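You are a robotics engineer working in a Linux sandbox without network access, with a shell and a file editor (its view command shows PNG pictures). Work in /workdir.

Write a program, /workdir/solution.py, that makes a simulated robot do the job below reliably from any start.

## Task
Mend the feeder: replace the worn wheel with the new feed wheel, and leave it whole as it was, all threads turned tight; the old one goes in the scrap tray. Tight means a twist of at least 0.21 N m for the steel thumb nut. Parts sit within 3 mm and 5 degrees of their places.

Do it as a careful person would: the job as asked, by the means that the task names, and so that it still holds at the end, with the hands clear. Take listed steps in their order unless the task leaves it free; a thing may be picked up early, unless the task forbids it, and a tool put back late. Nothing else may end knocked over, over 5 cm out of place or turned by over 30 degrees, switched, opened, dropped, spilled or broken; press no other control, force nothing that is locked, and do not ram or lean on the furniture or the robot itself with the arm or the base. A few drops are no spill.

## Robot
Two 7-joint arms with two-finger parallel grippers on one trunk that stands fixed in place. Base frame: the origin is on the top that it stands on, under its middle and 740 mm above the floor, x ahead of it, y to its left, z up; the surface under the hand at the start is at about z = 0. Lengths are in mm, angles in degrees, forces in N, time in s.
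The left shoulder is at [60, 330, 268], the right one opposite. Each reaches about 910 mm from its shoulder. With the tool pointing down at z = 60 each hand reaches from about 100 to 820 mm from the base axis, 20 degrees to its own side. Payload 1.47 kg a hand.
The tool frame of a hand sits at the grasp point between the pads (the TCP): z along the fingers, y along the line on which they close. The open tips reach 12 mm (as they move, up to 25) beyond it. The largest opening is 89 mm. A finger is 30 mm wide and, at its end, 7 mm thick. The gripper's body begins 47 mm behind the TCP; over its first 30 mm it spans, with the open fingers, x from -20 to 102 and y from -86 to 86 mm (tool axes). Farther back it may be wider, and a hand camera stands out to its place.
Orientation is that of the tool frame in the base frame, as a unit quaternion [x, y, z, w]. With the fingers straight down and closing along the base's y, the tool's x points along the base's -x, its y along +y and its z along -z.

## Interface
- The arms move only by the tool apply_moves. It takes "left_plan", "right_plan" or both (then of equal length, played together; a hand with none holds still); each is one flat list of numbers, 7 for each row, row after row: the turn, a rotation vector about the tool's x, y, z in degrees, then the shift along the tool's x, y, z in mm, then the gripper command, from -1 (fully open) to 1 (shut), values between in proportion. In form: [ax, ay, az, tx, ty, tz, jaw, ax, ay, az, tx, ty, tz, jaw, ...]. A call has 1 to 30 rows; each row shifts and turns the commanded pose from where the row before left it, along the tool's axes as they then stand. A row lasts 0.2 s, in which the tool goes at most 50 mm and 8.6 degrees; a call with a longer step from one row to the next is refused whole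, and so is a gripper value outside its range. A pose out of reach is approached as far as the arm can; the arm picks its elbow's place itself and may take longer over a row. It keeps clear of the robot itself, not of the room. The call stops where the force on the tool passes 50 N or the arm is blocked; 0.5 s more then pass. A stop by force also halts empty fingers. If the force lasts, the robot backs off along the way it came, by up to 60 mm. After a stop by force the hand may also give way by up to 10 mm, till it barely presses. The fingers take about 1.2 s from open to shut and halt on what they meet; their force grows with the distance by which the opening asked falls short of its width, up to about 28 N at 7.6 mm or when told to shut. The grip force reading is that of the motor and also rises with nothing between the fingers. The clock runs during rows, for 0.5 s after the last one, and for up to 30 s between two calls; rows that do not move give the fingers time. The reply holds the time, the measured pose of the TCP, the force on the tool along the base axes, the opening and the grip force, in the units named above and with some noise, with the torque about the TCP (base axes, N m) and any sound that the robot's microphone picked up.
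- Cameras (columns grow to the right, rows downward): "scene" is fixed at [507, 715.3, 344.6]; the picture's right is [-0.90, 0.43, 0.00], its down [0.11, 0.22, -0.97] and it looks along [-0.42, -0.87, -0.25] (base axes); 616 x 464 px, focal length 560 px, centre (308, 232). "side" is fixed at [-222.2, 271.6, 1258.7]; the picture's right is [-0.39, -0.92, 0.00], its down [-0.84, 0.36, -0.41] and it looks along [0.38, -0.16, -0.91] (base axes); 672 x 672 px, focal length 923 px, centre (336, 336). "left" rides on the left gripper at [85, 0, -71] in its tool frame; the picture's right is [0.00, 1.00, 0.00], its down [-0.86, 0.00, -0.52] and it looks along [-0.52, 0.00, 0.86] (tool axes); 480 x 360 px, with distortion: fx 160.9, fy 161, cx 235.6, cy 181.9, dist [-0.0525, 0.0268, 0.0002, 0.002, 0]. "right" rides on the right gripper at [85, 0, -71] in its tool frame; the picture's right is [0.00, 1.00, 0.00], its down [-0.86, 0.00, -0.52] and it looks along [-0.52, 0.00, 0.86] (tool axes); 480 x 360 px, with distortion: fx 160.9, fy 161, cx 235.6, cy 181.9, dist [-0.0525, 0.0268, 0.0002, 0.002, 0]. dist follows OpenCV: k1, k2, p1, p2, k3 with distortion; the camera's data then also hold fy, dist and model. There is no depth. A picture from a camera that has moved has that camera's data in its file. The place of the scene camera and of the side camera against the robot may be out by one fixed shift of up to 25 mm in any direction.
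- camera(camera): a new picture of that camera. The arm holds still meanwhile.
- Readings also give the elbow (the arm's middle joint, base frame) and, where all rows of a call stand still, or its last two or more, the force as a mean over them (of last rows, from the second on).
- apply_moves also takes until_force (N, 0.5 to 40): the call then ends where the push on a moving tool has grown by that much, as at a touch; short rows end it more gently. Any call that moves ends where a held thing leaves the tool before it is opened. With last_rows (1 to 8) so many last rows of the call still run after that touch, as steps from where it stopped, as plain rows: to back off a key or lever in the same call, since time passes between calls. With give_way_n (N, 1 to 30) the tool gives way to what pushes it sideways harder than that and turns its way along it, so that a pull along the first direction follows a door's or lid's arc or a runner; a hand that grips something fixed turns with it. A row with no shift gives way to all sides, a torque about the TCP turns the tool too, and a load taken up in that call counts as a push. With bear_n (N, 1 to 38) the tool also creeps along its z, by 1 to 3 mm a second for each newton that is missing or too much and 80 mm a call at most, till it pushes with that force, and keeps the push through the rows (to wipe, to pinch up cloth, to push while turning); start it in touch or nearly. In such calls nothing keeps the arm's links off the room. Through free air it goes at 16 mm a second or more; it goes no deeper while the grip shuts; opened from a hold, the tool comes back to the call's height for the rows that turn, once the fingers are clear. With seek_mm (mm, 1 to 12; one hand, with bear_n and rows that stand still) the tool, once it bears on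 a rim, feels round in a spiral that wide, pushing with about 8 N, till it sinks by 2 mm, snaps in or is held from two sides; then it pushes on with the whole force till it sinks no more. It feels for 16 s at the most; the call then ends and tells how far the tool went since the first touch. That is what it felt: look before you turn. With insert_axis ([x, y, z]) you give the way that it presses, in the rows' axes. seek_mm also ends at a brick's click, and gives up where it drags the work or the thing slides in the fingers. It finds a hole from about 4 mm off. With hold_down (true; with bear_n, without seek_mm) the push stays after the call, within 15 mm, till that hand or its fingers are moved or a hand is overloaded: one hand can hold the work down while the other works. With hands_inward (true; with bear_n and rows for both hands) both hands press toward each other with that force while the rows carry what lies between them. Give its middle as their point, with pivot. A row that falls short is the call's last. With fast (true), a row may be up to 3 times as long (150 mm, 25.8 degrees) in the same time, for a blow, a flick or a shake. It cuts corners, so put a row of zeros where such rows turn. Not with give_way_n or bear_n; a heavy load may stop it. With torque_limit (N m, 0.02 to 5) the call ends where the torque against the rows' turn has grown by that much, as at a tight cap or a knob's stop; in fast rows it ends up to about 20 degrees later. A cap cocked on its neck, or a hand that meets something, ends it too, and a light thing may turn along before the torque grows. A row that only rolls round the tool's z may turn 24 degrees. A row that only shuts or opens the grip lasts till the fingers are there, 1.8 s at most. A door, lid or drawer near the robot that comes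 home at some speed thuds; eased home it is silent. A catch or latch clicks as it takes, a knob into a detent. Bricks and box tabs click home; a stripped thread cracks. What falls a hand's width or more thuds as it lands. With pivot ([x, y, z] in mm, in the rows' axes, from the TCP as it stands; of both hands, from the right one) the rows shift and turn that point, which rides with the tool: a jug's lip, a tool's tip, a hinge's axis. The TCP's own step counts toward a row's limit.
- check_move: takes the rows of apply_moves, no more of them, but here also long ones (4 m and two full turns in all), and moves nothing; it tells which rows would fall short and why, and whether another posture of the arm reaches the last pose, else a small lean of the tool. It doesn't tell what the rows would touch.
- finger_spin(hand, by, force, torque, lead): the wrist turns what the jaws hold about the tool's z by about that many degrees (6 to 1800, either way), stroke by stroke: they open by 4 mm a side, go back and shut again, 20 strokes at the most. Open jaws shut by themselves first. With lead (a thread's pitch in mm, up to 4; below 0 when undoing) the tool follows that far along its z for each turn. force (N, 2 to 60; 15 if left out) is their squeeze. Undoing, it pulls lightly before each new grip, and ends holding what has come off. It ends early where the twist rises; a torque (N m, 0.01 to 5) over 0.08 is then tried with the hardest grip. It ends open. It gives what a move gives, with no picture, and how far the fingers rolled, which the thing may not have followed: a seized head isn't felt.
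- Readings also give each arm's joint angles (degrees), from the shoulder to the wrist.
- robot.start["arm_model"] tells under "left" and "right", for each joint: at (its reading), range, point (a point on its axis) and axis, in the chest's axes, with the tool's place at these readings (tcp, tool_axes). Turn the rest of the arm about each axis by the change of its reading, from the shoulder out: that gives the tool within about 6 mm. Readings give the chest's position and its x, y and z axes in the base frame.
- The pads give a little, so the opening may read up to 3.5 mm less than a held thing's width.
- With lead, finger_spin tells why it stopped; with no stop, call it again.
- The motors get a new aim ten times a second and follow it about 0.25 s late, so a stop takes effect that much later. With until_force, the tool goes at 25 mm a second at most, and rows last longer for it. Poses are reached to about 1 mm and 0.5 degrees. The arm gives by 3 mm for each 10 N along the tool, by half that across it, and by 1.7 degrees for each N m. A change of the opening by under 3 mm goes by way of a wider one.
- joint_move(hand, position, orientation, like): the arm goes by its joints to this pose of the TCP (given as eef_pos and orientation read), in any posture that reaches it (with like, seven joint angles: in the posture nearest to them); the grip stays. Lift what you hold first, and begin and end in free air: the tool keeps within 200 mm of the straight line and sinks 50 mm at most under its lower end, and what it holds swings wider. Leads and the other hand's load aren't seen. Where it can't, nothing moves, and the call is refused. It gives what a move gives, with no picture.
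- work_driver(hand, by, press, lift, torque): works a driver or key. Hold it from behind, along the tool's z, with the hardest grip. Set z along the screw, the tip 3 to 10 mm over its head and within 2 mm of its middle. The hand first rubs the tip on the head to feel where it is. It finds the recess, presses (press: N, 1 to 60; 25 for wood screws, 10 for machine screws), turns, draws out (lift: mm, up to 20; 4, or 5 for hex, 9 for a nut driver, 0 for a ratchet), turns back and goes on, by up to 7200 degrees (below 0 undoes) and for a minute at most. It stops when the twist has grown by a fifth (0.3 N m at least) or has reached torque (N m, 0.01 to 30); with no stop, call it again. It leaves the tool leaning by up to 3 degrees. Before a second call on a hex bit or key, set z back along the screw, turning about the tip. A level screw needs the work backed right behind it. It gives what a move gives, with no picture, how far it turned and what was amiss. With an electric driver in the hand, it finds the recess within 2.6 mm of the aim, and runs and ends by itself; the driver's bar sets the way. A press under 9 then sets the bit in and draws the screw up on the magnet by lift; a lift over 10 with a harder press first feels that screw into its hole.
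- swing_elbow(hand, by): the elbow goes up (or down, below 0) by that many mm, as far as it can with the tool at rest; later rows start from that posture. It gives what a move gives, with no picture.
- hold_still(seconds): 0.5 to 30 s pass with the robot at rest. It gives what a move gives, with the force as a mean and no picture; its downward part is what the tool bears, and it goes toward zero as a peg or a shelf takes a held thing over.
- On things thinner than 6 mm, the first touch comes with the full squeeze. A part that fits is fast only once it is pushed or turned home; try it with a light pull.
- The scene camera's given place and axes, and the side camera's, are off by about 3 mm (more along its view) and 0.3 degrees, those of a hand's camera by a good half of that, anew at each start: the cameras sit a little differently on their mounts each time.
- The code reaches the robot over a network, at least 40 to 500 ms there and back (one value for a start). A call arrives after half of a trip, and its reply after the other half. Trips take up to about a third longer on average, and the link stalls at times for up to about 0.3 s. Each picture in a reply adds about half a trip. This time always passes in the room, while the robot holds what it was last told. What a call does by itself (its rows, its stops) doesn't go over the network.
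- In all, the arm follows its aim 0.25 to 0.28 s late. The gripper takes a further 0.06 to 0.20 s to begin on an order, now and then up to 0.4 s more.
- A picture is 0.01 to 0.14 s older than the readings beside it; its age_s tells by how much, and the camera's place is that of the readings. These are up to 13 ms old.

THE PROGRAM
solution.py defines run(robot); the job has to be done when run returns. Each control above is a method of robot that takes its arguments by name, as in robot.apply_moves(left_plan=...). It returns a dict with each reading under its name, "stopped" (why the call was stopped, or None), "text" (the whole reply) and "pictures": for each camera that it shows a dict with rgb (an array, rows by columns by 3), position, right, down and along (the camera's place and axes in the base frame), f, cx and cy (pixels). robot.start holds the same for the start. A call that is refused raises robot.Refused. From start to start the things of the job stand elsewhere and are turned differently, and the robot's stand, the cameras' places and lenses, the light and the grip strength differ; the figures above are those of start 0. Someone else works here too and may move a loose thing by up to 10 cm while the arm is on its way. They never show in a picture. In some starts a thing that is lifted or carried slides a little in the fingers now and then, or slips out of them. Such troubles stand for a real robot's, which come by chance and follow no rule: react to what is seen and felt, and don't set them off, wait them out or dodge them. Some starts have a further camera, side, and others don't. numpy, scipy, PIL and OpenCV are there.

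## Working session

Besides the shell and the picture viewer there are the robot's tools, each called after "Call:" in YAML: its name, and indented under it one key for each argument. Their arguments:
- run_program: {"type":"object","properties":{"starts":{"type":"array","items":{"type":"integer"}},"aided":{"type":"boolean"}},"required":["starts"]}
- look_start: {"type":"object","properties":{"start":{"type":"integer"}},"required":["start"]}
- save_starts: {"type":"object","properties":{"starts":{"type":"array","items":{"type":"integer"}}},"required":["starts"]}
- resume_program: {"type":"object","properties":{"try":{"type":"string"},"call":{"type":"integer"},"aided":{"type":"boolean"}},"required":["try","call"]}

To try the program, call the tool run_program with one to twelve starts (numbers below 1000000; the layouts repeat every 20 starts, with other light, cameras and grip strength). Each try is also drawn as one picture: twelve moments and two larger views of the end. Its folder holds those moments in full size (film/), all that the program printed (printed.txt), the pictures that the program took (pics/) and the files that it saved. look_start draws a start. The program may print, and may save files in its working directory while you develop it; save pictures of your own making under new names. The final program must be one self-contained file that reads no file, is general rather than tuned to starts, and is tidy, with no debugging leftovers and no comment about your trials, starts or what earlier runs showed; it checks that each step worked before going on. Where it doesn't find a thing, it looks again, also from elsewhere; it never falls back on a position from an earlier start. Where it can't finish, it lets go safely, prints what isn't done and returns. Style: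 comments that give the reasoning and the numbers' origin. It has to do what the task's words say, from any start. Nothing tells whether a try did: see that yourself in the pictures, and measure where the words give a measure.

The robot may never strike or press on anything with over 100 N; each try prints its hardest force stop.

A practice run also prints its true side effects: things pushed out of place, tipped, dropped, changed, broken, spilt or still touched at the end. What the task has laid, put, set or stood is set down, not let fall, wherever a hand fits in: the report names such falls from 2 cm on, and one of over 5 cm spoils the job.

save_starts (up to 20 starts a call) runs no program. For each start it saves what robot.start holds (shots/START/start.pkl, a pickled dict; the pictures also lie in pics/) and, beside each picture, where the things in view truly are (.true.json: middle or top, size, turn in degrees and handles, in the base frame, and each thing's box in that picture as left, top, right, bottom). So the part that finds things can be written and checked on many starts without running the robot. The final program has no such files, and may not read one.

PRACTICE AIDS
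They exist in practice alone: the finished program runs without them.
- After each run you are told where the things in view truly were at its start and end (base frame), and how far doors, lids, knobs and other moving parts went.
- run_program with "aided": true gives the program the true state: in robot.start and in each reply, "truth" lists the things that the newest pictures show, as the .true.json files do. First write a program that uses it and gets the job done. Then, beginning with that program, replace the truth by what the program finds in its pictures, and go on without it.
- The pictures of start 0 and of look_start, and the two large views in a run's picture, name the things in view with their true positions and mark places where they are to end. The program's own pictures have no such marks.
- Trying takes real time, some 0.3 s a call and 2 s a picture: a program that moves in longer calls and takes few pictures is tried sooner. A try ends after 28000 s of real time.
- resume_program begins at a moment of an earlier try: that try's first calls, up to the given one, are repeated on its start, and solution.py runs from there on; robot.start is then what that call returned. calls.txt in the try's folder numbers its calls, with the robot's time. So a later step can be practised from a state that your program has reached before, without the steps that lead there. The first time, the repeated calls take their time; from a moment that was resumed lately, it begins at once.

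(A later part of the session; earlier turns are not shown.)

```bash
cd /workdir && cat src/c_arm.py
```

```text
# ---------------------------------------------------------------------------------------- moving

TRAVEL_Z = 170.      # a carried part then passes over the cover's handle by 25 mm
LOW_Z = 137.         # and here over the studs by 12 mm
OVERVIEW_Z = LEAFLET_TOP + 55
WRIST_SWING = 120.   # the wrist's free roll either way from "camera away from the shoulder"
WRIST_END = 175.     # the roll at which its joint ends
SHOULDER = np.array([60., 330., 268.])   # the left one
WRIST_BACK = 247.    # from the TCP to the wrist's joints
LEANS = (-30., 58.)  # beyond these the camera or the wrist comes too near the table
CAMERA_SWING = 130.  # how far the camera stands out from the tool's axis
FINGER_GAP = 3.5     # between the fingertips and what the gripped part stands on


def fingertip(opening):
    """How far the tips reach beyond the TCP; the fingers swing on links, so it varies."""
    return np.interp(opening, (0, 22, 40, 52, 60, 70, 89), (24.3, 25.4, 24.3, 22.7, 21.2, 18.8, 12.4))


def hand_points(opening, wrist=130):
    """Points on the skin of the hand, in the tool's frame: fingers, links, camera and wrist. The
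    wrist's housing stands out by 130 mm toward the elbow, which may be on any side."""
    tip = fingertip(opening)
    corners = np.array([(0, tip), (8, tip), (12, 0), (22, -22), (42, -47), (42, -77)])
    finger = np.vstack([np.linspace(a, b, 6, endpoint=False) for a, b in zip(corners, corners[1:])])
    points = [(x, side * (opening / 2 + out), z) for side in (-1, 1) for x in range(-15, 16, 5) for out, z in finger]
    body = at_height(grid(np.arange(-20, 103, 6.1), np.arange(-24, 25, 6)), -44).reshape(-1, 3)
    return np.vstack([points, body, *(at_height(ring(r, 72), z) for r, z in ((50, -77), (55, -160), (wrist, -246)))])


def turned_round(hand):
    """Whether the left hand points at its own column with the camera on top. Only like this does
    it get at a part that has rolled against that column."""
    return hand.lean > 40 and abs(wrap(hand.yaw - bearing(hand.place - SHOULDER))) > 155


def over(hand, z):
    """The pose at height z on the hand's way down to a pose, or up from it. The way is upright,
    except that fingers which point back toward the arm's column come in aslant, under its shoulder."""
    way = hand.axes[:, 2] if hand.lean < -5 else np.array([0, 0, 1])
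    if turned_round(hand):
        way = at_height((hand.place - SHOULDER) / apart(hand.place, SHOULDER), 1)
    return hand.moved(way * (z - hand.z) / way[2])


class Arm:
    def __init__(self, robot, side, table):
        self.robot, self.side, self.table = robot, side, table
        self.shoulder = SHOULDER[:2] * (1, 1 if side == 'left' else -1)
        self.reading = robot.start
        self.jaw = -1.
        self.load_width = None   # while something is being carried

    def read(self, name):
        return np.array(self.reading[f'{self.side}_{name}'], float)

    @property
    def pose(self):
        return Pose(self.read('eef_pos'), axes=Rotation.from_quat(self.read('orientation')).as_matrix())

    @property
    def width(self):
        return self.read('gripper_width')

    @property
    def tangled(self):
        """Whether the elbow has sunk to one side or the wrist has flipped, as after a leaning grip."""
        joints = self.read('joint angles')
        return abs(joints[2]) > 60 or abs(joints[4]) > 90 or joints[5] < 10

    def outward(self, place):
        """The yaw at which the wrist is in the middle of its range."""
        return bearing(place[:2] - self.shoulder)

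    def cramp(self, hand):
        """By how much the wrist is so near the shoulder that the elbow has to swing out and down."""
        return max(0., 280 - np.linalg.norm(hand((0, 0, -WRIST_BACK)) - SHOULDER))

    def twist(self, hand):
        return wrap(hand.yaw - self.outward(hand.place))

    def rows(self, poses):
        steps = [start.inverse() @ end for start, end in zip(poses, poses[1:])]
        return [[*Rotation.from_matrix(step.axes).as_rotvec(degrees=True), *step.place, self.jaw] for step in steps]

    def way(self, goal, via, step, turn=8.):
        """Poses from the measured one by way of some places to a goal. The wrist's twist changes
        evenly on the way, so it never passes the end of its range."""
        start = self.pose
        chain = np.vstack([start.place, *via, goal.place])
        run = np.r_[0, np.cumsum(np.linalg.norm(np.diff(chain, axis=0), axis=1) + 1e-6)]
        attitudes = [(self.twist(hand), hand.lean, bearing(-hand.axes[2, :0:-1])) for hand in (start, goal)]
        count = max(1, int(np.ceil(run[-1] / step)))
        while True:
            places = np.c_[tuple(np.interp(np.linspace(0, run[-1], count + 1), run, axis) for axis in chain.T)]
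            poses = [hand_pose(place, self.outward(place) + twist, lean, bank)
                     for place, (twist, lean, bank) in zip(places, np.linspace(*attitudes, count + 1))]
            if np.linalg.norm(np.array(self.rows(poses))[:, :3], axis=1).max() <= turn:
                return poses
            count += 1

    def straight(self, place, step):
        """Rows that shift the tool to a place without turning it."""
        way = self.pose.inverse()(place)
        count = max(1, int(np.ceil(np.linalg.norm(way) / step)))
        return [[0, 0, 0, *(way / count), self.jaw]] * count

    def roll(self, angle, step=24., sink=0.):
        """Rows that turn the tool about its own axis, clockwise from above, and sink as they go."""
        count = max(1, int(np.ceil(abs(angle) / step)))
        return [[0, 0, angle / count, 0, 0, sink / count, self.jaw]] * count

    def plan(self, rows):
        return {f'{self.side}_plan': [float(v) for row in rows for v in row]}

    def play(self, rows, **guard):
        """Run rows; returns why they were stopped, or None."""
        for first in range(0, len(rows), 30):
            self.reading = self.robot.apply_moves(**self.plan(rows[first:first + 30]), **guard)
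            stopped = self.reading['stopped']
            # The width of a nut varies by 2 mm as the pads settle between its knurls.
            if self.load_width and (self.width < self.load_width - 4 or 'left the tool' in str(stopped)):
                raise Mishap('the part slipped in the fingers')
            if stopped:
                break
        return stopped

    def check_arrival(self, place, stopped=None):
        # A move that falls short is not reported as stopped, so the place is checked too.
        if stopped or np.linalg.norm(self.pose.place - place) > 10:
            raise Mishap(f'the {self.side} arm did not get to {np.round(place)}: {stopped or "it fell short"}')

    def move(self, goal, via=()):
        """Go through free air."""
        self.check_arrival(goal.place, self.play(self.rows(self.way(goal, via, 25. if self.load_width else 40.))))

    def settle(self, goal):
        """Go to a pose, and work off what friction in the joints leaves beyond their 0.7 mm of play."""
        for _ in range(4):
            now = self.pose
            if apart(goal.place, now.place) < .7 and abs(goal.z - now.z) < 1 and abs(wrap(goal.yaw - now.yaw)) < 1:
                break
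            self.move(goal)

    def feel(self, z, force, step=2.):
        """Go up or down to z, or till the hand meets something; returns whether it did.

        The arm stops a quarter second late, which at 10 mm/s adds some 8 N. Friction in the joints
        may feel like a touch, so a touch counts only when a second try gets no farther.
        """
        for _ in range(8):
            before, goal = self.pose.z, over(self.pose, z).place
            if not self.play(self.straight(goal, step), until_force=force):
                self.check_arrival(goal)
                return False
            if abs(self.pose.z - before) < 1.:
                break
            step = min(step, 1.) if abs(self.pose.z - z) < 25 else step
        return True

    def seek(self, width):
        """Let the arm feel round in a spiral till the held part sinks onto its pin."""
        self.play([[0] * 6 + [self.jaw]] * 3, bear_n=6, seek_mm=width)

    def set_opening(self, opening):
        """The fingers go to this opening during the next move."""
        self.jaw = 1 - 2 * opening / 89

    def jaws(self, opening):
        """Move the fingers alone, and wait for them; 0 is the hardest grip."""
        self.load_width = None
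        self.set_opening(opening)
        self.play([[0] * 6 + [self.jaw]])

    def clear_of_robot(self, xy):
        """The nearest place at which hand and load stay clear of the arm's column and of the mast."""
        for post in (self.shoulder, np.zeros(2)):
            xy = post + (xy[:2] - post) * max(1., 185 / apart(xy, post))
        return xy

    def route(self, goal, z=TRAVEL_Z):
        """The places by which the hand goes up, and across to a pose at height z or above; over
        the leaflet if that is in the way."""
        start, table, hand = self.pose, self.table, hand_points(89)
        line = np.linspace(start.place[:2], goal.place[:2], 9)
        detour = map(self.clear_of_robot, line[1:-1]) if apart(line[0], line[-1]) > 90 else ()
        route = at_height([line[0], *detour, line[-1]], max(z, start.z, goal.z))
        heights, poses = table.swollen(table.leaflet, 10), self.way(goal.putting((0, 0, 0), route[-1]), route, 40.)
        if not all(table.clear(pose(hand), heights) for pose in poses):
            route[:, 2] = max(route[0, 2], OVERVIEW_Z)
        return route

    def rise(self, z=TRAVEL_Z):
        if self.pose.z < z - 3:
            self.move(over(self.pose, z))

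    def travel(self, goal, z=TRAVEL_Z):
        """Go to a pose at height z or above, and turn the hand on the way across."""
        self.rise(z)
        route = self.route(goal, z)
        self.move(goal.putting((0, 0, 0), route[-1]), route)
        if route[-1, 2] > goal.z + 5:
            self.move(goal)

    def reaches(self, goal):
        """Whether the arm can travel to over a pose and come down to it."""
        above = over(goal, TRAVEL_Z)
        # In one long row the arm would find postures that it does not find on the true way down.
        down = [over(goal, z) for z in goal.z + (TRAVEL_Z - goal.z) * np.array([.6, .35, .2, .1, 0])]
        rows = self.rows(self.way(above, self.route(above), 70., 22.) + down)
        return len(rows) <= 30 and 'fall short' not in self.robot.check_move(**self.plan(rows))['text']

    def unfold(self, goal, posture):
        """Go by the joints to a pose high up, in the posture nearest to these joint angles."""
        # A joint move swings the camera round and may sink by 50 mm, so the hand first goes up
        # and is drawn in, away from the wall. For that neither elbow nor wrist may be at its end.
        if self.read('elbow')[2] < SHOULDER[2]:
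            self.reading = self.robot.swing_elbow(hand=self.side, by=150)
        wrist = self.read('joint angles')[6]
        if abs(wrist) > 150:
            self.play(self.roll(wrist - np.clip(wrist, -130, 130)))
        away = self.pose.place[:2] - self.shoulder
        for xy in self.pose.place[:2], self.shoulder + away * np.clip(np.hypot(*away), 230, 320) / np.hypot(*away):
            self.play(self.straight([*xy, max(goal.z, self.pose.z)], 40))
        self.reading = self.robot.joint_move(hand=self.side, position=goal.place.tolist(), like=list(posture),
                                             orientation=Rotation.from_matrix(goal.axes).as_quat().tolist())
        self.check_arrival(goal.place)


# ------------------------------------------------------------------------------------- the table

class Table:
    """A map of where the mat has been seen, from which follows how high things stand."""
    CELL, CORNER = 2.5, np.array([-250., -550.])

    def __init__(self):
        self.cells = self.CORNER + self.CELL * grid(np.arange(380), np.arange(530))
        self.bare = np.zeros(self.cells.shape[:2], bool)
        self.leaflet = np.zeros(self.bare.shape, np.float32)

    def index(self, points):
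        cell = np.round((points[..., :2] - self.CORNER) / self.CELL).astype(int)
        return tuple(np.moveaxis(np.clip(cell, 0, np.array(self.bare.shape) - 1), -1, 0))

    def note(self, view):
        sharp = apart(self.cells, view.place) < 2 * view.place[2]
        self.bare |= sharp & coloured(view.colours(at_height(self.cells, 0)), 'mat')

    def note_leaflet(self, pose):
        """What is behind it is out of bounds too. Its pose is good to 5 mm."""
        x, y, _ = np.moveaxis(pose.inverse()(at_height(self.cells, 0)), -1, 0)
        self.leaflet[:] = np.clip(LEAFLET_SLOPE * (x + 3), 0, LEAFLET_TOP) * (np.abs(y) < LEAFLET_LENGTH / 2 + 5)

    def swollen(self, heights, margin):
        size = 2 * round(margin / self.CELL) + 1
        return cv2.dilate(heights, cv2.getStructuringElement(cv2.MORPH_ELLIPSE, (size, size)))

    def known(self, pieces):
        """The height of the highest of some pieces in each cell."""
        heights = np.zeros(self.bare.shape, np.float32)
        for piece in sorted(pieces, key=lambda points: points[:, 2].max()):
            hull = cv2.convexHull(np.stack(self.index(piece)[::-1], -1).astype(np.int32))
            cv2.fillConvexPoly(heights, hull, float(piece[:, 2].max()))
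        return heights

    def room(self, pieces):
        """How far each cell is from some pieces and from all else that stands on the mat."""
        return self.CELL * distance_transform_edt((self.known(pieces) == 0) & (self.unknown(pieces) < 5))

    def clear(self, points, heights):
        return np.all(points[:, 2] > heights[self.index(points)] + 1)

    def unknown(self, pieces):
        """Heights to reckon with besides those of some pieces. Where neither they nor the mat were
        seen stands something else, which is taken to rise by 2 mm for each mm."""
        explained = self.bare | (self.swollen(self.known(pieces), 12) > 0) | (self.leaflet > 0)
        return np.float32(np.clip(2 * (self.CELL * distance_transform_edt(~explained) - 3), self.leaflet, LEAFLET_TOP))
```

```bash
cd /workdir && sed -n 1,400p src/d_job.py
```

```text
# --------------------------------------------------------------------------------------- the job

def upright_lean(part, hold):
    """The lean of the hand at which a part held like this stands most nearly upright."""
    axis = hold.axes[:, 2]
    middle = np.mean(LEANS)
    # The collar and the wheels are the same either way up.
    period = 360 if part.is_nut or part.is_cover else 180
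    return np.clip(middle + wrap(np.degrees(np.arctan2(axis[0], -axis[2])) - middle, period), *LEANS)


def off_upright(part, pose):
    return pose.tilt if part.is_nut or part.is_cover else min(pose.tilt, 180 - pose.tilt)


def setting_down(part, hold, place, yaw):
    """The hand's pose when the held part, or else a fingertip, has come down on a place."""
    hand = hand_pose((0, 0, 0), yaw, upright_lean(part, hold))
    tips = hand([(x, 0, fingertip(part.width)) for x in (-15, 15)])
    lowest = min(part.lowest(hand @ hold), tips[:, 2].min() - 2)
    return hand.moved(place - at_height(hand(hold(part.middle)), lowest))


def grip_on(part, pose, yaw, lean=0., gap=FINGER_GAP):
    """The hand's pose with a part between its pads and the fingertips a gap above what it is on.
    For the cover, the hand's attitude is given in the cover's frame and the pads take the handle."""
    contact, floor = (part.solid[1].mean(0), part.top) if part.is_cover else (pose(part.middle), part.lowest(pose))
    # When the hand leans, a corner of the 30 mm wide pads is their lowest point. The contact comes
    # as near to the pads' middle line as it can while 4 mm from their end, or equally far from both.
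    rise, sin, cos = contact[2] - floor - gap, max(abs(np.sin(np.radians(lean))), 1e-3), np.cos(np.radians(lean))
    across = min(15, max((rise - 4 * cos) / sin, rise / (sin + cos)))
    on_pad = (np.sign(lean) * (across - 15), 0, fingertip(part.width) - (rise - across * sin) / cos)
    hand = hand_pose(contact, yaw, lean).putting(on_pad, contact)
    return pose @ hand if part.is_cover else hand


def bite(part, hold):
    """How far within the edges of the pads a held part touches them on average, up to 8 mm."""
    by_its_ends = abs(hold.axes[1, 2]) > .7
    x, _, z = hold(circles(part.middle, [.6 * part.radius], 8)[0] if by_its_ends else part.spine).T
    return np.clip(np.minimum(15 - np.abs(x), fingertip(part.width) - z), 0, 8).mean()


def misfit(part, hold):
    """Below 1 if a part that is held like this can go on the feeder. Round the shaft the fingers
    have room only along the wire, so the hex has to lie square in the hand."""
    pose = hand_pose((0, 0, 0), -90 * part.is_cover) @ hold
    return max(off_upright(part, pose) / 3.5, abs(wrap(pose.yaw, part.period)) / 12)


class Job:
    def __init__(self, robot):
        self.robot = robot
        self.table = Table()
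        self.arm = Arm(robot, 'left', self.table)
        self.mount = np.zeros(6)
        self.feeder = self.tray = self.leaflet = None
        self.rescues = []   # the grips that were tried on parts gone astray
        self.parts = feeder_parts()
        *self.nuts, self.cover, self.collar, self.worn, self.wheel = self.parts

    def seat(self, part):
        return self.feeder @ Pose(part.seat)

    def pieces(self, but=None):
        """All that is known to stand on the table, perhaps leaving out one part."""
        solids = [(self.feeder, FEEDER), (self.tray, TRAY)]
        solids += [(p.pose, p.solid) for p in self.parts if p is not but and p.placed]
        return ROBOT + [pose(piece) for pose, solid in solids for piece in solid]

    # ---- looking

    def look(self):
        view = View(self.robot.camera(camera='left')['pictures']['left'], self.mount)
        self.table.note(view)
        return view

    def lookout(self, xy, z, twist):
        """A pose to look from, moved as far as needed to keep off the robot and the wall."""
        xy = self.arm.clear_of_robot(np.array([min(xy[0], WALL_X - CAMERA_SWING - 10), xy[1]], float))
        return hand_pose([*xy, z], self.arm.outward(xy) + twist)

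    def look_from(self, xy, z, twist):
        self.arm.travel(self.lookout(xy, z, twist))
        return self.look()

    def views_round(self, place, z):
        """Slanting pictures of a place from all sides; from high up where the leaflet may be near."""
        arm, table, points = self.arm, self.table, hand_points(89)
        arm.rise()
        for twist in -110, -40, 40, 110:
            xy = hand_pose(place, arm.outward(place) + twist)((40, 0, 0))
            hand = self.lookout(xy, z, twist)
            if not table.clear(hand(points), table.swollen(table.unknown(self.pieces()), 20)):
                hand = self.lookout(xy, OVERVIEW_Z, twist)
            if arm.reaches(hand):
                arm.travel(hand)
                yield self.look()

    def overviews(self):
        """Pictures from high up, from one place after another, that together show the whole table."""
        for x, y, twist in ((290, 100, 45), (230, 200, -52), (300, -120, 20), (260, 420, -20),
                            (380, 100, -90), (200, 30, 100)):
            yield self.look_from((x, y), OVERVIEW_Z, twist)

    def see(self, part, view, reach):
        """Note where a part stands on the mat, if this picture shows it within reach of where it was."""
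        near = view.place if part.pose is None else part.pose.place
        if part.is_cover:
            pose = spot_cover(view, part, 0, near)
        else:
            # The two nuts look alike, so one that stands where the other was left is the other.
            twins = [p.pose.place for p in self.nuts if p is not part and part.is_nut and p.state == 'loose']
            pose = next((pose for pose in spot_round(view, part, 0, near, reach)
                         if all(apart(pose.place, twin) > 10 for twin in twins)), None)
        if pose is not None:
            yaw = 0 if part.pose is None else part.pose.yaw
            part.state, part.pose = 'loose', Pose(pose.place, yaw + wrap(pose.yaw - yaw, part.period))
        return pose is not None

    def see_tray(self, view):
        """Note where the tray stands; returns whether this picture shows all of it."""
        pose, whole = spot_tray(view) or (None, False)
        if whole or self.tray is None:
            self.tray = pose
        return whole

    def find_tray(self):
        if not any(self.see_tray(self.look_from(self.tray.place, OVERVIEW_Z, twist)) for twist in (60, -60)) \
                and not any(map(self.see_tray, self.overviews())):
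            raise Mishap('the scrap tray is nowhere to be seen')

    def survey(self):
        """Find the feeder, the new wheel, the tray and the leaflet, and how the camera sits on the hand."""
        views, pose = [], None
        self.arm.set_opening(89)
        for view in self.overviews():
            views.append(view)
            self.see(self.wheel, view, 450)
            self.see_tray(view)
            pose = pose or spot_cover(view, self.cover, self.cover.seat[2], view.place)
            if len(views) > 1 and pose and self.wheel.pose and self.tray:
                break
        else:
            raise Mishap('the feeder, the new wheel or the tray is nowhere to be seen')
        # The camera's place is given only to 2 mm, and the fits have half a millimetre of play.
        # Its error turns with the hand while the cover stays, so views from all round part the two.
        self.arm.set_opening(50)
        for twist in (-110, 0, 110):
            hand = hand_pose((0, 0, 0), self.arm.outward(pose.place) + twist)
            self.arm.travel(hand.putting((50, 0, 0), at_height(pose.place, TRAVEL_Z)))
            views.append(self.look())
        pose, found, mount = fit_edges(views[:2] + views[-3:], self.cover, pose, (5, 5, 0, 0, 0, 2), True)
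        if found < .4:
            raise Mishap('the views of the cover do not agree')
        self.feeder, self.mount = Pose(at_height(pose.place, 0), pose.yaw), mount
        self.leaflet = spot_leaflet(views, self.feeder)
        self.table.note_leaflet(self.leaflet)
        for part in self.parts:
            if part.state == 'mounted':
                part.pose = self.seat(part)

    def scenery(self, part):
        """The pieces that might be taken for a part, and those that hide them, lowest first."""
        # The leaflet has drawings of all the parts. It goes in strips, as some may be behind the camera.
        ys = np.linspace(-LEAFLET_LENGTH / 2, LEAFLET_LENGTH / 2, 8)
        pieces = [(self.leaflet(on_leaflet(strip, (5, 130))), True) for strip in zip(ys, ys[1:])]
        pieces += [(self.feeder(ROLLER_COLLAR), True)]
        if part is self.collar and self.cover.placed:
            pieces += [(self.cover.pose(self.cover.solid[0]), True)]
        if part.is_nut:
            # In the shade anything looks black, except for the cover's plate and the deck.
            pieces += [(piece, True) for piece in (*MAST, *map(self.feeder, FEEDER))] + [(self.feeder(DECK_TOP), False)]
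            pieces += [(other.pose(piece), piece is not self.cover.solid[0])
                       for other in self.parts if other.placed for piece in other.solid]
        return sorted(pieces, key=lambda piece: piece[0][:, 2].max())

    def likeliest_pose(self, part, views, ruled_out):
        """The score and pose with which a fallen part fits some pictures best."""
        table, pieces = self.table, self.pieces()
        heights, size = table.known(pieces), min(part.radius, 30)
        ground = -table.swollen(-heights, 5)   # the things' outlines are known only so well
        search = Search(part, views, self.scenery(part) + [(pose(part.points), True) for pose in ruled_out],
                        lambda points: ground[table.index(points)])
        # It rests on the mat or on something known.
        low, high = -table.swollen(-heights, size), table.swollen(heights, size)
        cells = np.flatnonzero((table.unknown(pieces) < 2 * size) & (low < 120))[::3]
        zs = np.linspace(low.flat[cells] + 5, np.minimum(high.flat[cells], 120) + size, 8).ravel()
        places = at_height(np.tile(table.cells.reshape(-1, 2)[cells], (8, 1)), zs)
        score, pose = search.anyhow(np.resize(places, (len(places) // 1000 + 1, 1000, 3)))
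        # Seen from above, a slight tilt hardly shows. So unless a pose that leans on something fits
        # clearly better, the part is taken to rest on a level floor.
        middle = pose(part.middle)
        levels = np.unique(heights[apart(table.cells, middle) < part.radius + 3])
        floors = [z for z in levels if abs(part.lowest(pose) - z) < 10 or len(levels) == 1]
        fits = [search.resting(middle, floor, pitch) for floor, pitch in product(floors, part.rests)]
        print('SEARCH', round(score, 2), round(pose.tilt), [(round(s, 2), round(p.tilt), round(part.lowest(p))) for s, p in fits])
        return max(fits + [(score - .08, pose)] * (len(levels) > 1), key=lambda fit: fit[0])

    def locate(self, part):
        """Look for a part that may have fallen anywhere and in any attitude: round where it was
        last, then from high up, and each time closely at what looks most like it."""
        self.arm.set_opening(89)
        place, overviews, finds, searched = part.pose.place, [], [], []
        for _ in range(6):
            views = list(self.views_round(place, TRAVEL_Z + 70 * part.is_cover))
            if len(views) > 1:
                score, pose = self.likeliest_pose(part, views, [find[1] for find in finds])
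                print('LOCATE', part.name, pose(part.middle), round(pose.tilt), round(bearing(pose.axes[:, 2])), round(score, 2))
                if apart(pose.place, place) < 70:
                    finds.append((score, pose, views))
                    # Other things score up to 0.3, and the part not much more if it is half hidden.
                    if score > .45:
                        break
                elif score > .3:
                    place = pose.place
                    continue
            overviews = overviews or list(self.overviews())
            searched.append(Pose(place))
            place = self.likeliest_pose(part, overviews, searched + [find[1] for find in finds])[1].place
        score, pose, views = max(finds, key=lambda find: find[0], default=(0, None, None))
        if score < .3:
            raise Mishap(f'the {part.name} is nowhere to be seen')
        self.take_stock(part, pose, views)

    def take_stock(self, part, pose, views):
        """Tell from a part's pose what state it is in."""
        middle, seat = pose(part.middle), self.seat(part)
        part.state, part.pose = 'astray', pose
        level = min(pose.tilt, 180 - pose.tilt) < (6 if part.is_cover else 15)
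        upright = Pose((0, 0, 0), pose.yaw).putting(part.middle, middle)
        # A round part that is in line with its pin can only be on it.
        if apart(middle, seat.place) < 4 and (not part.is_cover or level and abs(wrap(pose.yaw - seat.yaw, 180)) < 4):
            part.state, part.pose = 'mounted', seat.moved((0, 0, max(0, upright.z - seat.z)))
            # Too many turns only bring on the pull that tells when the nut is off.
            part.turns = min((upright.z - seat.z) / THREAD_PITCH + 1.5, THREAD_TURNS)
        elif level and abs(upright.z) < 1:
            any(self.see(part, view, 60) for view in views)

    # ---- finding room for the hand

    def choose(self, options, part, opening):
        """Of some poses of the hand, each with a cost, the best that has room and that the arm
        reaches, or None."""
        table, ranked = self.table, []
        hands = hand_points(opening), hand_points(opening, 55)   # turned round, the wrist's housing is on top
        self.arm.rise(LOW_Z)
        heights = np.maximum(table.known(self.pieces(part)), table.unknown(self.pieces()))
        margins = {0: 20, 2.5: 5, 5: 3, 12: 1.5, 22: 0}   # each with what it costs to have no more
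        maps = [table.swollen(heights, margin) for margin in margins]
        for cost, pose in options:
            twist, turned = abs(self.arm.twist(pose)), bool(turned_round(pose))
            if twist < (WRIST_END if turned else WRIST_SWING + 10):
                rises = (0, 20, 50, 80, 110) if turned or pose.lean < -5 else (0,)
                points = np.vstack([over(pose, pose.z + up)(hands[turned]) for up in rises])
                prices = [price for top, price in zip(maps, margins.values()) if table.clear(points, top)]
                # A hand that leans back toward its shoulder is at its most cramped on the way down.
                cramp = self.arm.cramp(over(pose, 100)) if pose.lean > 5 else 0
                cost += 20 * turned   # a wrist so near its end is the last resort
                ranked += [(cost + twist / 60 + cramp / 8 + min(prices), pose)] if prices else []
        return next((pose for _, pose in sorted(ranked, key=lambda option: option[0])[:150]
                     if self.arm.reaches(pose)), None)

    def yaws_round(self, pose, first):
        """Yaws all round for a grip. Close by its column the arm reaches only along a radius."""
        return *(first + np.arange(0, 360, 15)), *(self.arm.outward(pose.place) + np.array([0, 172, -172]))

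    def neat_grips(self, part):
        """The ways to take a loose part, with a cost for each that leaves more to do."""
        yaws = (-90, 90) if part.is_cover else self.yaws_round(part.pose, part.pose.yaw)
        for yaw, lean in product(yaws, (0, -15, -30, 30)):
            hand = grip_on(part, part.pose, yaw, lean)
            yield abs(lean) / 5 + 8 * min(1, misfit(part, hand.inverse() @ part.pose)), hand

    def any_grips(self, part):
        """The ways to take a part that lies anyhow, down to those with a mere corner of the pads."""
        pose = part.pose
        yaws = (-90, 90) if part.is_cover else self.yaws_round(pose, bearing(pose.axes[:, 2]))
        # With the third gap a finger clears the feeder's foot plate.
        for yaw, lean, gap, aside in product(yaws, (0, -15, -30, 15, 30, 45, LEANS[1]), (2.5, 6, 9.5, 18), (0, -9, 9)):
            hand = grip_on(part, pose, yaw, lean, gap) @ Pose((aside, 0, 0))
            hold = hand.inverse() @ pose
            if bite(part, hold) < 1 or aside and abs(lean) > 15:
                continue
            after = setting_down(part, hold, np.zeros(3), 0) @ hold
            # The pads meet it squarely only when they close across its axis or along it.
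            askance = 20 * min(abs(hold.axes[1, 2]), np.hypot(*hold.axes[::2, 2]))
            # A nut that is let go farther from upright than this falls back on its head.
            righting = off_upright(part, after) / 6 + 25 * (off_upright(part, after) > 106) + part.lowest(after) / 4
            tried = sum(apart(hand.place, old.place) < 12 and abs(hand.axes[:, 1] @ old.axes[:, 1]) > .9
                        for old in self.rescues)
            yield abs(lean) / 30 + 25 / bite(part, hold) + abs(aside) / 4 + askance + righting + 4 * tried, hand

    def parking_places(self, part):
        """The best places on the bare mat with room for a part and the fingers round it."""
        cells, room = self.table.cells, self.table.room(self.pieces())
        reach = apart(cells, self.arm.shoulder)
        # Within 210 mm of its column the arm can't point straight down at the table, and beyond
        # the feeder's motor stands the leaflet.
        good = (room > part.radius + (10 if part.is_cover else 32)) & (reach > 210) & (reach < 560) \
            & (apart(cells, (0, 0)) > 200) & (cells[..., 0] > 60) & (cells[..., 0] < self.feeder.place[0] + 130)
        # The hand has yet to get at the tray and at the new wheel.
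        good &= apart(cells, self.tray.place) > 110 + part.radius
        if self.wheel.state == 'loose':
            good &= apart(cells, self.wheel.pose.place) > 75 + part.radius
        cost = apart(cells, self.seat(part).place)
        if part.state == 'askew':
            # It may roll, and it may have to be taken again with the hand leaning either way.
            cost = cost / 8 + np.abs(reach - 400) / 3 - np.minimum(room, 120)
        cells, cost = (array[::6, ::6][good[::6, ::6]] for array in (cells, cost))
        return at_height(cells[np.argsort(cost)[:30]], 0)

    # ---- picking up and setting down

    def reach_round(self, part, grip):
        """From above, bring the open fingers down round a part."""
        clear = over(grip, grip.z + part.pose(part.points)[:, 2].max() - part.lowest(part.pose) + 5)
        self.arm.settle(clear)
        if not self.arm.feel(grip.z, 7, 3):
            self.arm.settle(grip)
        elif part.state == 'mounted' or self.arm.pose.z > grip.z + 8:
            part.state = 'lost'
            raise Mishap(f'the fingers met something beside the {part.name}')
        else:
            part.state = 'astray'   # it does not lie as it seemed to, but it is between the pads
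            self.arm.move(over(self.arm.pose, self.arm.pose.z + 2))

    def squarely_held(self, part):
        # The pads give by up to 3.5 mm, and they sink between a nut's knurls.
        return -4.5 < self.arm.width - part.width < 3

    def close_on(self, part):
        """Shut the fingers on a part, and note how it lies in them."""
        arm = self.arm
        arm.jaws(0)
        if not (arm.width > 8 if part.state == 'astray' else self.squarely_held(part)):
            part.state = 'lost'
            raise Mishap(f'the fingers did not close on the {part.name}')
        part.hold = arm.pose.inverse() @ part.pose
        # Along the line on which they close, the fingers draw what they grip to their middle.
        part.hold.place[1] -= part.hold(part.solid[-1].mean(0))[1]

    def carry(self, part):
        part.state = 'askew' if part.state == 'astray' else 'held'
        self.arm.load_width = self.arm.width

    def take(self, part, grip, free_z):
        """Grip a part, and lift it gently till its lowest point is at a height where it is free."""
        arm = self.arm
        self.reach_round(part, grip)
        self.close_on(part)
        self.carry(part)
        if arm.feel(grip.z + max(free_z - part.lowest(part.pose), 12), 12, 4):
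            arm.feel(grip.z, 4)
            arm.jaws(part.opening)
            part.state = 'lost'
            raise Mishap(f'the {part.name} sticks')

    def still_there(self, part, planned):
        """Look whether a loose part stands where it did; if not, its state tells what to do next."""
        if self.see(part, self.look(), 160):
            return apart(part.pose.place, planned.place) < 9
        part.state = 'lost'
        self.locate(part)
        if part.state == 'loose' and apart(part.pose.place, planned.place) < 5:
            part.state = 'astray'   # it can't be made out from over its grip, so it is taken unseen
        return False

    def pick_up(self, part):
        """Take a part that stands on the mat. Someone may move it, so it is looked at twice on the
        way, and the hand stays empty if the grip has to be chosen anew."""
        arm, planned = self.arm, part.pose
        grip = self.choose(self.neat_grips(part), part, part.opening)
        if grip is None:
            part.state = 'astray'   # it has to be moved to where there is room
            return
        arm.set_opening(part.opening)
        arm.travel(over(grip, TRAVEL_Z))
        if self.still_there(part, planned) and abs(wrap(part.pose.yaw - planned.yaw)) < 6:
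            yaw = part.pose.yaw   # from lower down a wheel's bore may be hidden
            arm.move(over(grip, grip.z + 50))
            if self.still_there(part, planned):
                part.pose = Pose(part.pose.place, yaw)
                self.take(part, part.pose @ planned.inverse() @ grip, 0)

    def rescue(self, part):
        """Take a part that has gone astray, and lift it over all that it may lie on or against."""
        options = list(self.any_grips(part))
        for opening in part.opening, part.width + 5:
            grip = self.choose(options, part, opening)
            if grip is not None:
                self.rescues.append(grip)
                self.arm.set_opening(opening)
                self.arm.travel(over(grip, TRAVEL_Z))
                return self.take(part, grip, 120)
        part.state = 'lost'
        raise Mishap(f'the fingers have no room at the {part.name}')

    def carry_to(self, part, goal):
        """Bring the held part over a pose of the hand. A round part that slips bounces and rolls
```

```bash
cd /workdir && sed -n 400,760p src/d_job.py
```

```text
        """Bring the held part over a pose of the hand. A round part that slips bounces and rolls
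        the farther the higher it was, so it goes low where nothing tall is on the way."""
        arm, table = self.arm, self.table
        tall = table.swollen(table.known(self.pieces()), part.radius + 25) > STUD_TOP
        low = part.state == 'held' and not part.is_cover and not tall[table.index(arm.route(goal))].any()
        z = LOW_Z if low else TRAVEL_Z
        arm.travel(over(goal, z), z)

    def carry_over(self, options, part):
        """Bring the held part over the best of some places; returns the hand's pose down there."""
        goal = self.choose(options, part, part.opening)
        if goal is None:
            raise Mishap(f'the hand has no room to set the {part.name} down')
        self.carry_to(part, goal)
        return goal

    def set_down(self, part, goal):
        """From above, lower the held part till it bears, and let go."""
        arm, doubt = self.arm, 10 if part.state == 'held' else 22
        # Something may have been put there meanwhile, so the last 32 mm, more than the tray's
        # height, are felt for.
        arm.move(over(goal, goal.z + 32))
        if not arm.feel(goal.z - doubt, 3.5, 2.5) or arm.pose.z > goal.z + doubt:
            self.table.bare &= apart(self.table.cells, goal(part.hold.place)) > part.radius
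            raise Mishap(f'the {part.name} did not come to bear where it should')
        part.pose = arm.pose @ part.hold
        arm.jaws(part.opening)
        part.state = 'loose' if part.state == 'held' else 'lost'
        arm.rise()

    def park(self, part):
        """Set the held part down on a free piece of the mat, as upright as the hand can lean it."""
        options = []
        for (rank, place), twist in product(enumerate(self.parking_places(part)), range(-90, 91, 45)):
            hand = setting_down(part, part.hold, place, self.arm.outward(place) + twist)
            # The cover goes on only when held one way round, so the wrist has to allow that grip.
            next_twist = wrap((hand @ part.hold).yaw - 90 - self.arm.outward(place))
            options.append((rank / 6 + 10 * (part.is_cover and abs(next_twist) > 100), hand))
        self.set_down(part, self.carry_over(options, part))
        if part.state == 'loose' and not self.see(part, self.look(), 60):
            part.state = 'lost'

    def bring(self, part, wanted):
        """Take a part from state to state till it is as wanted."""
        next_step = {'mounted': self.unscrew if part.is_nut else self.lift_off, 'loose': self.pick_up,
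                     'astray': self.rescue, 'held': self.park, 'askew': self.park, 'lost': self.locate}
        for _ in range(20):
            if wanted():
                return
            if part.state == 'astray' or self.arm.tangled and not self.in_hand():
                self.unfold(np.clip(self.arm.outward(part.pose.place), -45, 90))
            next_step[part.state](part)
        raise Mishap(f'the {part.name} cannot be got to lie as it has to')

    # ---- taking the feeder apart

    def working_grip(self, part, pose):
        """The grip on the feeder: across the cover's handle, or along the wire at the shaft."""
        yaws = (-90,) if part.is_cover else (self.feeder.yaw, self.feeder.yaw + 180)
        return min((grip_on(part, pose, yaw) for yaw in yaws), key=lambda hand: abs(self.arm.twist(hand)))

    def lift_off(self, part):
        grip = self.working_grip(part, part.pose)
        self.arm.set_opening(part.opening)
        self.arm.travel(over(grip, TRAVEL_Z))
        self.take(part, grip, STUD_TOP + 3)

    def grip_nut(self, nut, twist):
        """Take a new grip on a nut on its stud, with the wrist at this twist."""
        arm = self.arm
        grip = grip_on(nut, nut.pose, arm.outward(nut.pose.place))
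        if np.linalg.norm(arm.pose.place - grip.place) > 8:
            arm.set_opening(nut.opening)
            arm.travel(over(grip, TRAVEL_Z))
            self.reach_round(nut, grip)
        arm.jaws(nut.width + 8)
        # Close by its column the wrist may not get all the way round, which only shortens the stroke.
        arm.play(arm.roll(arm.twist(arm.pose) - twist))
        arm.settle(grip_on(nut, nut.pose, arm.pose.yaw))
        self.close_on(nut)

    def count_turns(self, nut, turns):
        nut.turns = np.clip(turns, 0, THREAD_TURNS + .5)
        nut.pose = self.seat(nut).moved((0, 0, THREAD_PITCH * nut.turns))

    def stroke(self, nut, direction):
        """Turn a nut by one swing of the wrist, down for direction 1 and up for -1. The fingers
        stay shut. Returns whether it went stiff."""
        arm = self.arm
        self.grip_nut(nut, WRIST_SWING * direction)
        start = arm.twist(arm.pose)
        swing = start + WRIST_SWING * direction
        # A free nut takes next to no twist, and the reading's noise is 0.03 N m.
        stiff = arm.play(arm.roll(swing, sink=THREAD_PITCH * swing / 360), torque_limit=.15)
        self.count_turns(nut, nut.turns + (arm.twist(arm.pose) - start) / 360)
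        return bool(stiff)

    def unscrew(self, nut):
        arm = self.arm
        for _ in range(24):
            if self.stroke(nut, -1):
                # The pads slide over its knurls till they meet one squarely, which breaks it loose.
                arm.play(arm.roll(arm.twist(arm.pose) - WRIST_SWING, 12))
            # Near the thread's end a light pull after each stroke tells when it is off.
            if nut.turns > THREAD_TURNS - 1.6 and not arm.feel(arm.pose.z + 6, 3.5, 1) and self.squarely_held(nut):
                return self.carry(nut)
        raise Mishap(f'the {nut.name} does not come off')

    def take_off(self, part):
        self.bring(part, lambda: part.state == 'loose')

    def in_tray(self, pose):
        return np.all(np.abs(self.tray.inverse()(pose.place)) < (*np.array(TRAY_SIZE) / 2 - 10, TRAY_RIM + 10))

    def lay_in_tray(self, part):
        """Set the held part down in the tray, which may have been moved since it was last seen."""
        for _ in range(5):
            planned = self.tray
            shifts, yaws = ((0, 0), (0, 20), (0, -20), (12, 0), (-12, 0)), planned.yaw + np.arange(0, 360, 30)
            options = [(np.hypot(*shift) / 12, setting_down(part, part.hold, planned((*shift, TRAY_FLOOR)), yaw))
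                       for shift, yaw in product(shifts, yaws)]
            goal = self.carry_over(options, part)
            self.arm.rise()
            if not self.see_tray(self.look()):
                self.find_tray()
            if apart(self.tray.place, planned.place) < 8 and abs(wrap(self.tray.yaw - planned.yaw, 180)) < 8:
                self.carry_to(part, goal)
                return self.set_down(part, goal)
        raise Mishap('the tray is not where it was seen')

    def scrap(self, part):
        try:
            self.bring(part, lambda: part.state == 'held' or part.state == 'loose' and self.in_tray(part.pose))
        except Mishap:
            # Having fallen into a corner of the tray, it leaves no room for the fingers and may stay.
            if not self.in_hand() and self.in_tray(part.pose):
                return
            raise
        if self.in_hand():
            self.lay_in_tray(part)
        view = self.look()
        if not self.see_tray(view):
            self.find_tray()
        if not any(map(self.in_tray, spot_round(view, part, TRAY_FLOOR, part.pose.place, 60))):
            part.state = 'lost'
            self.locate(part)
            if not self.in_tray(part.pose):
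                raise Mishap('the worn wheel does not lie in the tray')

    # ---- putting it together

    def fetch(self, part):
        """Get a part into the hand, held as it has to go on the feeder."""
        self.bring(part, lambda: part.state == 'held' and misfit(part, part.hold) < 1)

    def measure_in_hand(self, part):
        """See how the wheel or the cover lies in the fingers, since it may have slid on the way."""
        view = self.look()
        pose, found, _ = fit_edges([view], part, self.arm.pose @ part.hold, (3, 3, 3, 4, 4, 3 * part.is_cover))
        hold = self.arm.pose.inverse() @ (by_its_bore(view, part, pose) if part.is_wheel else pose)
        if found < .45 or misfit(part, hold) > 1:
            raise Mishap(f'the {part.name} has shifted in the fingers')
        part.hold = hold

    def lower_to_pin(self, part, yaw, pin_top):
        """From above, bring the held part over its seat, with its underside 3 mm over the pin."""
        goal = hand_pose((0, 0, 0), yaw).putting(part.hold.place, at_height(self.seat(part).place, pin_top + 3))
        self.arm.settle(over(goal, goal.z + 10))
        if not self.arm.feel(goal.z, 4):
            self.arm.settle(goal)

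    def sits(self, part):
        """Whether a part is seen on its seat rather than above it, from one side or another."""
        arm, seat = self.arm, self.seat(part)
        # A round part on its pin can be off only in height.
        doubt = (2, 2, 3, 2, 2, 2) if part.is_cover else (.3, .3, 5, 0, 0, 0)
        for twist in arm.twist(arm.pose), -60, 60:
            arm.travel(hand_pose(at_height(arm.pose.place, TRAVEL_Z), arm.outward(seat.place) + twist))
            view = self.look()
            pose, found, _ = max((fit_edges([view], part, seat.moved((0, 0, up)), doubt) for up in (0, 9, 18)),
                                 key=lambda fit: fit[1])
            print('CHECK', part.name, pose.place - seat.place, round(pose.tilt, 1), round(found, 2))
            # A miss leaves the cover at least 3 mm high, the wheel 17 and the collar 21.
            if found > .15 and pose.z - seat.z < (1.8 if part.is_cover else 3 if part.is_nut else 10):
                return True
        return False

    def put_on(self, part):
        arm, seat = self.arm, self.seat(part)
        self.fetch(part)
        grip = self.working_grip(part, seat)
        self.carry_to(part, grip)
        yaw = grip.yaw
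        if part is not self.collar:
            self.measure_in_hand(part)
            yaw += wrap(seat.yaw - (grip @ part.hold).yaw, part.period)
        self.lower_to_pin(part, yaw, STUD_TOP if part.is_cover else SHAFT_TOP)
        home = seat.z + part.hold.z
        # A miss leaves the wheel on the hex, the collar on the shaft, and the cover on a stud or,
        # only 3 mm high, on a shaft. In the last case the studs already guide it.
        for _ in range(4):
            arm.feel(home - 6, 4)
            high = arm.pose.z - home
            if high < (1.8 if part.is_cover else 8):
                break
            arm.seek(4 if high > 6 else 1.5)
        if arm.pose.z - home > 8:
            raise Mishap(f'the {part.name} does not go on')
        arm.jaws(part.opening)
        part.state, part.pose = 'mounted', seat
        if not self.sits(part):
            part.state = 'lost'
            raise Mishap(f'the {part.name} does not sit')

    def start_thread(self, nut):
        """Set a nut on its stud and turn it till the thread has caught."""
        arm, stud = self.arm, self.seat(nut).place
        self.fetch(nut)
        yaw = arm.outward(stud) + 180 - WRIST_SWING   # with half a turn ahead
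        self.carry_to(nut, hand_pose(stud, yaw))
        for _ in range(3):
            self.lower_to_pin(nut, yaw, STUD_TOP)
            # The nut goes over the stud's tip by only a millimetre; lower down it is beside the stud.
            if not arm.feel(STUD_TOP - 5 + nut.hold.z, 3.5, 1):
                break
            arm.seek(4)
            arm.play(arm.roll(180), bear_n=3)
            if arm.feel(arm.pose.z + 5, 3.5, 1):
                nut.state, arm.load_width = 'mounted', None
                return self.count_turns(nut, THREAD_TURNS - .5)
            arm.move(over(arm.pose, arm.pose.z + 10))
            arm.play(arm.roll(-180))
        raise Mishap(f'the {nut.name} does not catch on its thread')

    def screw_on(self, nut):
        if nut.state != 'mounted':
            self.start_thread(nut)
        for _ in range(16):
            # It may drag for a moment on the way; it is down only when the turns are made as well.
            if self.stroke(nut, 1) and nut.turns < 1.5:
                break
        print('TURNS', nut.turns)
        self.count_turns(nut, 0)
        self.arm.jaws(nut.opening)
        if not self.sits(nut):
            nut.state = 'lost'
            raise Mishap(f'the {nut.name} does not run down to the cover')

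    def tighten(self, nut):
        """Roll the shut fingers on in small steps till the nut has borne enough.

        Friction alone gives about 0.1 N m; the twist peaks for some 20 degrees in every 45, where
        the pads climb a knurl. Readings are noisy, so four in a row are averaged.
        """
        arm, twists = self.arm, []
        if nut.state != 'mounted':
            self.screw_on(nut)
        self.grip_nut(nut, WRIST_SWING / 2)
        for step in range(45):
            arm.play(arm.roll(3.5))
            twists.append(arm.read('wrist_torque')[2])
            borne = np.convolve(twists, np.ones(4) / 4).max()
            if step >= 26 and borne > TIGHT + .04:
                break
        print('TWISTS', np.round(twists, 2), borne)
        arm.jaws(nut.opening)
        arm.rise()
        if borne < TIGHT + .02:
            raise Mishap(f'the {nut.name} bore only {borne:.2f} N m')

    # ---- the whole

    def unfold(self, toward=-45.):
        """Get the elbow up and the wrist unwound, with the arm pointing toward a bearing. From the
        usual one it reaches the whole table, though on the far left its elbow sinks."""
        place = Pose(SHOULDER, toward)((325, 0, 82))
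        self.arm.unfold(hand_pose(place, 0), (-toward, -30, 0, 130, 0, 80, -toward))

    def make_ready(self):
        # The tray may stand right beside the right arm's column. With that arm's elbow swung out
        # and its shoulder turned to the back, the left hand can still come down there.
        right = Arm(self.robot, 'right', self.table)
        right.unfold(hand_pose((350, -480, 350), -70), (60, -63, -45, 120, -42, 108, 89))
        self.unfold()

    def in_hand(self):
        return next((part for part in self.parts if part.state in ('held', 'askew')), None)

    def recover(self):
        """After a mishap, learn whether the hand still holds its part, and get back into free air."""
        arm, part = self.arm, self.in_hand()
        first_mishap = part and part.state == 'held'
        if part:
            arm.jaws(0)
            if arm.width > 5:
                part.state, arm.load_width = 'askew', arm.width
            else:
                part.state, part.pose = 'lost', arm.pose @ part.hold
        elif arm.jaw > .99:
            arm.jaws(min(arm.width + 12, 89))
        if arm.pose.z < TRAVEL_Z - 5 and arm.feel(TRAVEL_Z, 12, 5) and arm.load_width:
            arm.jaws(part.opening)   # the part is caught on its pin
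            part.state, part.pose = 'lost', arm.pose @ part.hold
        # A move may have fallen short because of the posture that the arm had worked itself into.
        # Unfolding takes the hand high up, so with a part in it that is left for a second mishap.
        if not (first_mishap and self.in_hand()):
            with suppress(self.robot.Refused):
                self.unfold()

    def let_go(self):
        """Set down what is held, on a free place or else right below the hand."""
        arm, part = self.arm, self.in_hand()
        if part and not self.attempt(partial(self.park, part), 2) and self.in_hand():
            arm.load_width = None
            arm.feel(20, 4, 5)
            arm.jaws(part.opening)
            part.state = 'lost'
        arm.rise()

    def steps(self):
        yield 'get the arms ready', self.make_ready
        yield 'find the feeder, the new wheel and the tray', self.survey
        for verb, step, parts in (('take off', self.take_off, (*self.nuts, self.cover, self.collar)),
                                  ('scrap', self.scrap, (self.worn,)),
                                  ('put on', self.put_on, (self.wheel, self.collar, self.cover)),
                                  ('screw on', self.screw_on, self.nuts),
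                                  ('tighten', self.tighten, self.nuts)):
            for part in parts:
                yield f'{verb} the {part.name}', partial(step, part)

    def attempt(self, step, tries):
        for again in range(tries):
            try:
                if again:
                    self.recover()
                step()
                return True
            except (Mishap, self.robot.Refused) as trouble:
                print(f'Trouble: {trouble}.')
        return False


def run(robot):
    job = Job(robot)
    steps = list(job.steps())
    for number, (_, step) in enumerate(steps):
        if not job.attempt(step, 10):
            job.attempt(job.recover, 1)
            job.attempt(job.let_go, 2)
            print('Not done: ' + '; '.join(name for name, _ in steps[number:]) + '.')
            return
    print('The feeder is mended.')
```

```bash
cd /workdir && cat lg.sh; ls runs | tail -30; ls runs/049* | head -30
```

```text
#!/bin/bash
# lg.sh run from to
awk -v a=$2 -v b=$3 '{ if ($1+0>0) n=$1+0; if (n>=a && n<=b) print }' runs/$1/log.txt | sed -E 's/the force on the tool changed.*/touch/; s/; the commanded pose.*//; s/^([0-9]+ (\[[0-9.]+\] )?)([a-z_]+>)*([a-z_]+>[a-z_]+>[a-z_]+)/\1\4/; s/\{.stopped in.*//; s/np.float64//g; s/ Tz [-0-9.]+//; s/ g [-0-9.]+//; s/.left hand out of reach, approached as far as the arm can.: //' | cut -c1-${4:-200}
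044_start8
045_start0
045_start11
045_start13
045_start8
046_start0
046_start11
046_start14
046_start16
046_start4
046_start8
047_start16
048_start0
048_start11
048_start14
048_start16
048_start4
048_start8
049_start312
049_start313
049_start314
049_start315
049_start316
049_start317
049_start318
049_start319
049_start320
049_start321
049_start322
049_start323
runs/049_start312:
calls.txt
end.pkl
film
film.png
log.txt
p001.pkl
p002.pkl
p003.pkl
p004.pkl
p005.pkl
p006.pkl
p007.pkl
p008.pkl
p009.pkl
p010.pkl
p011.pkl
p012.pkl
p013.pkl
p014.pkl
p015.pkl
p016.pkl
p017.pkl
p018.pkl
p019.pkl
p020.pkl
p021.pkl
p022.pkl
p023.pkl
p024.pkl
```

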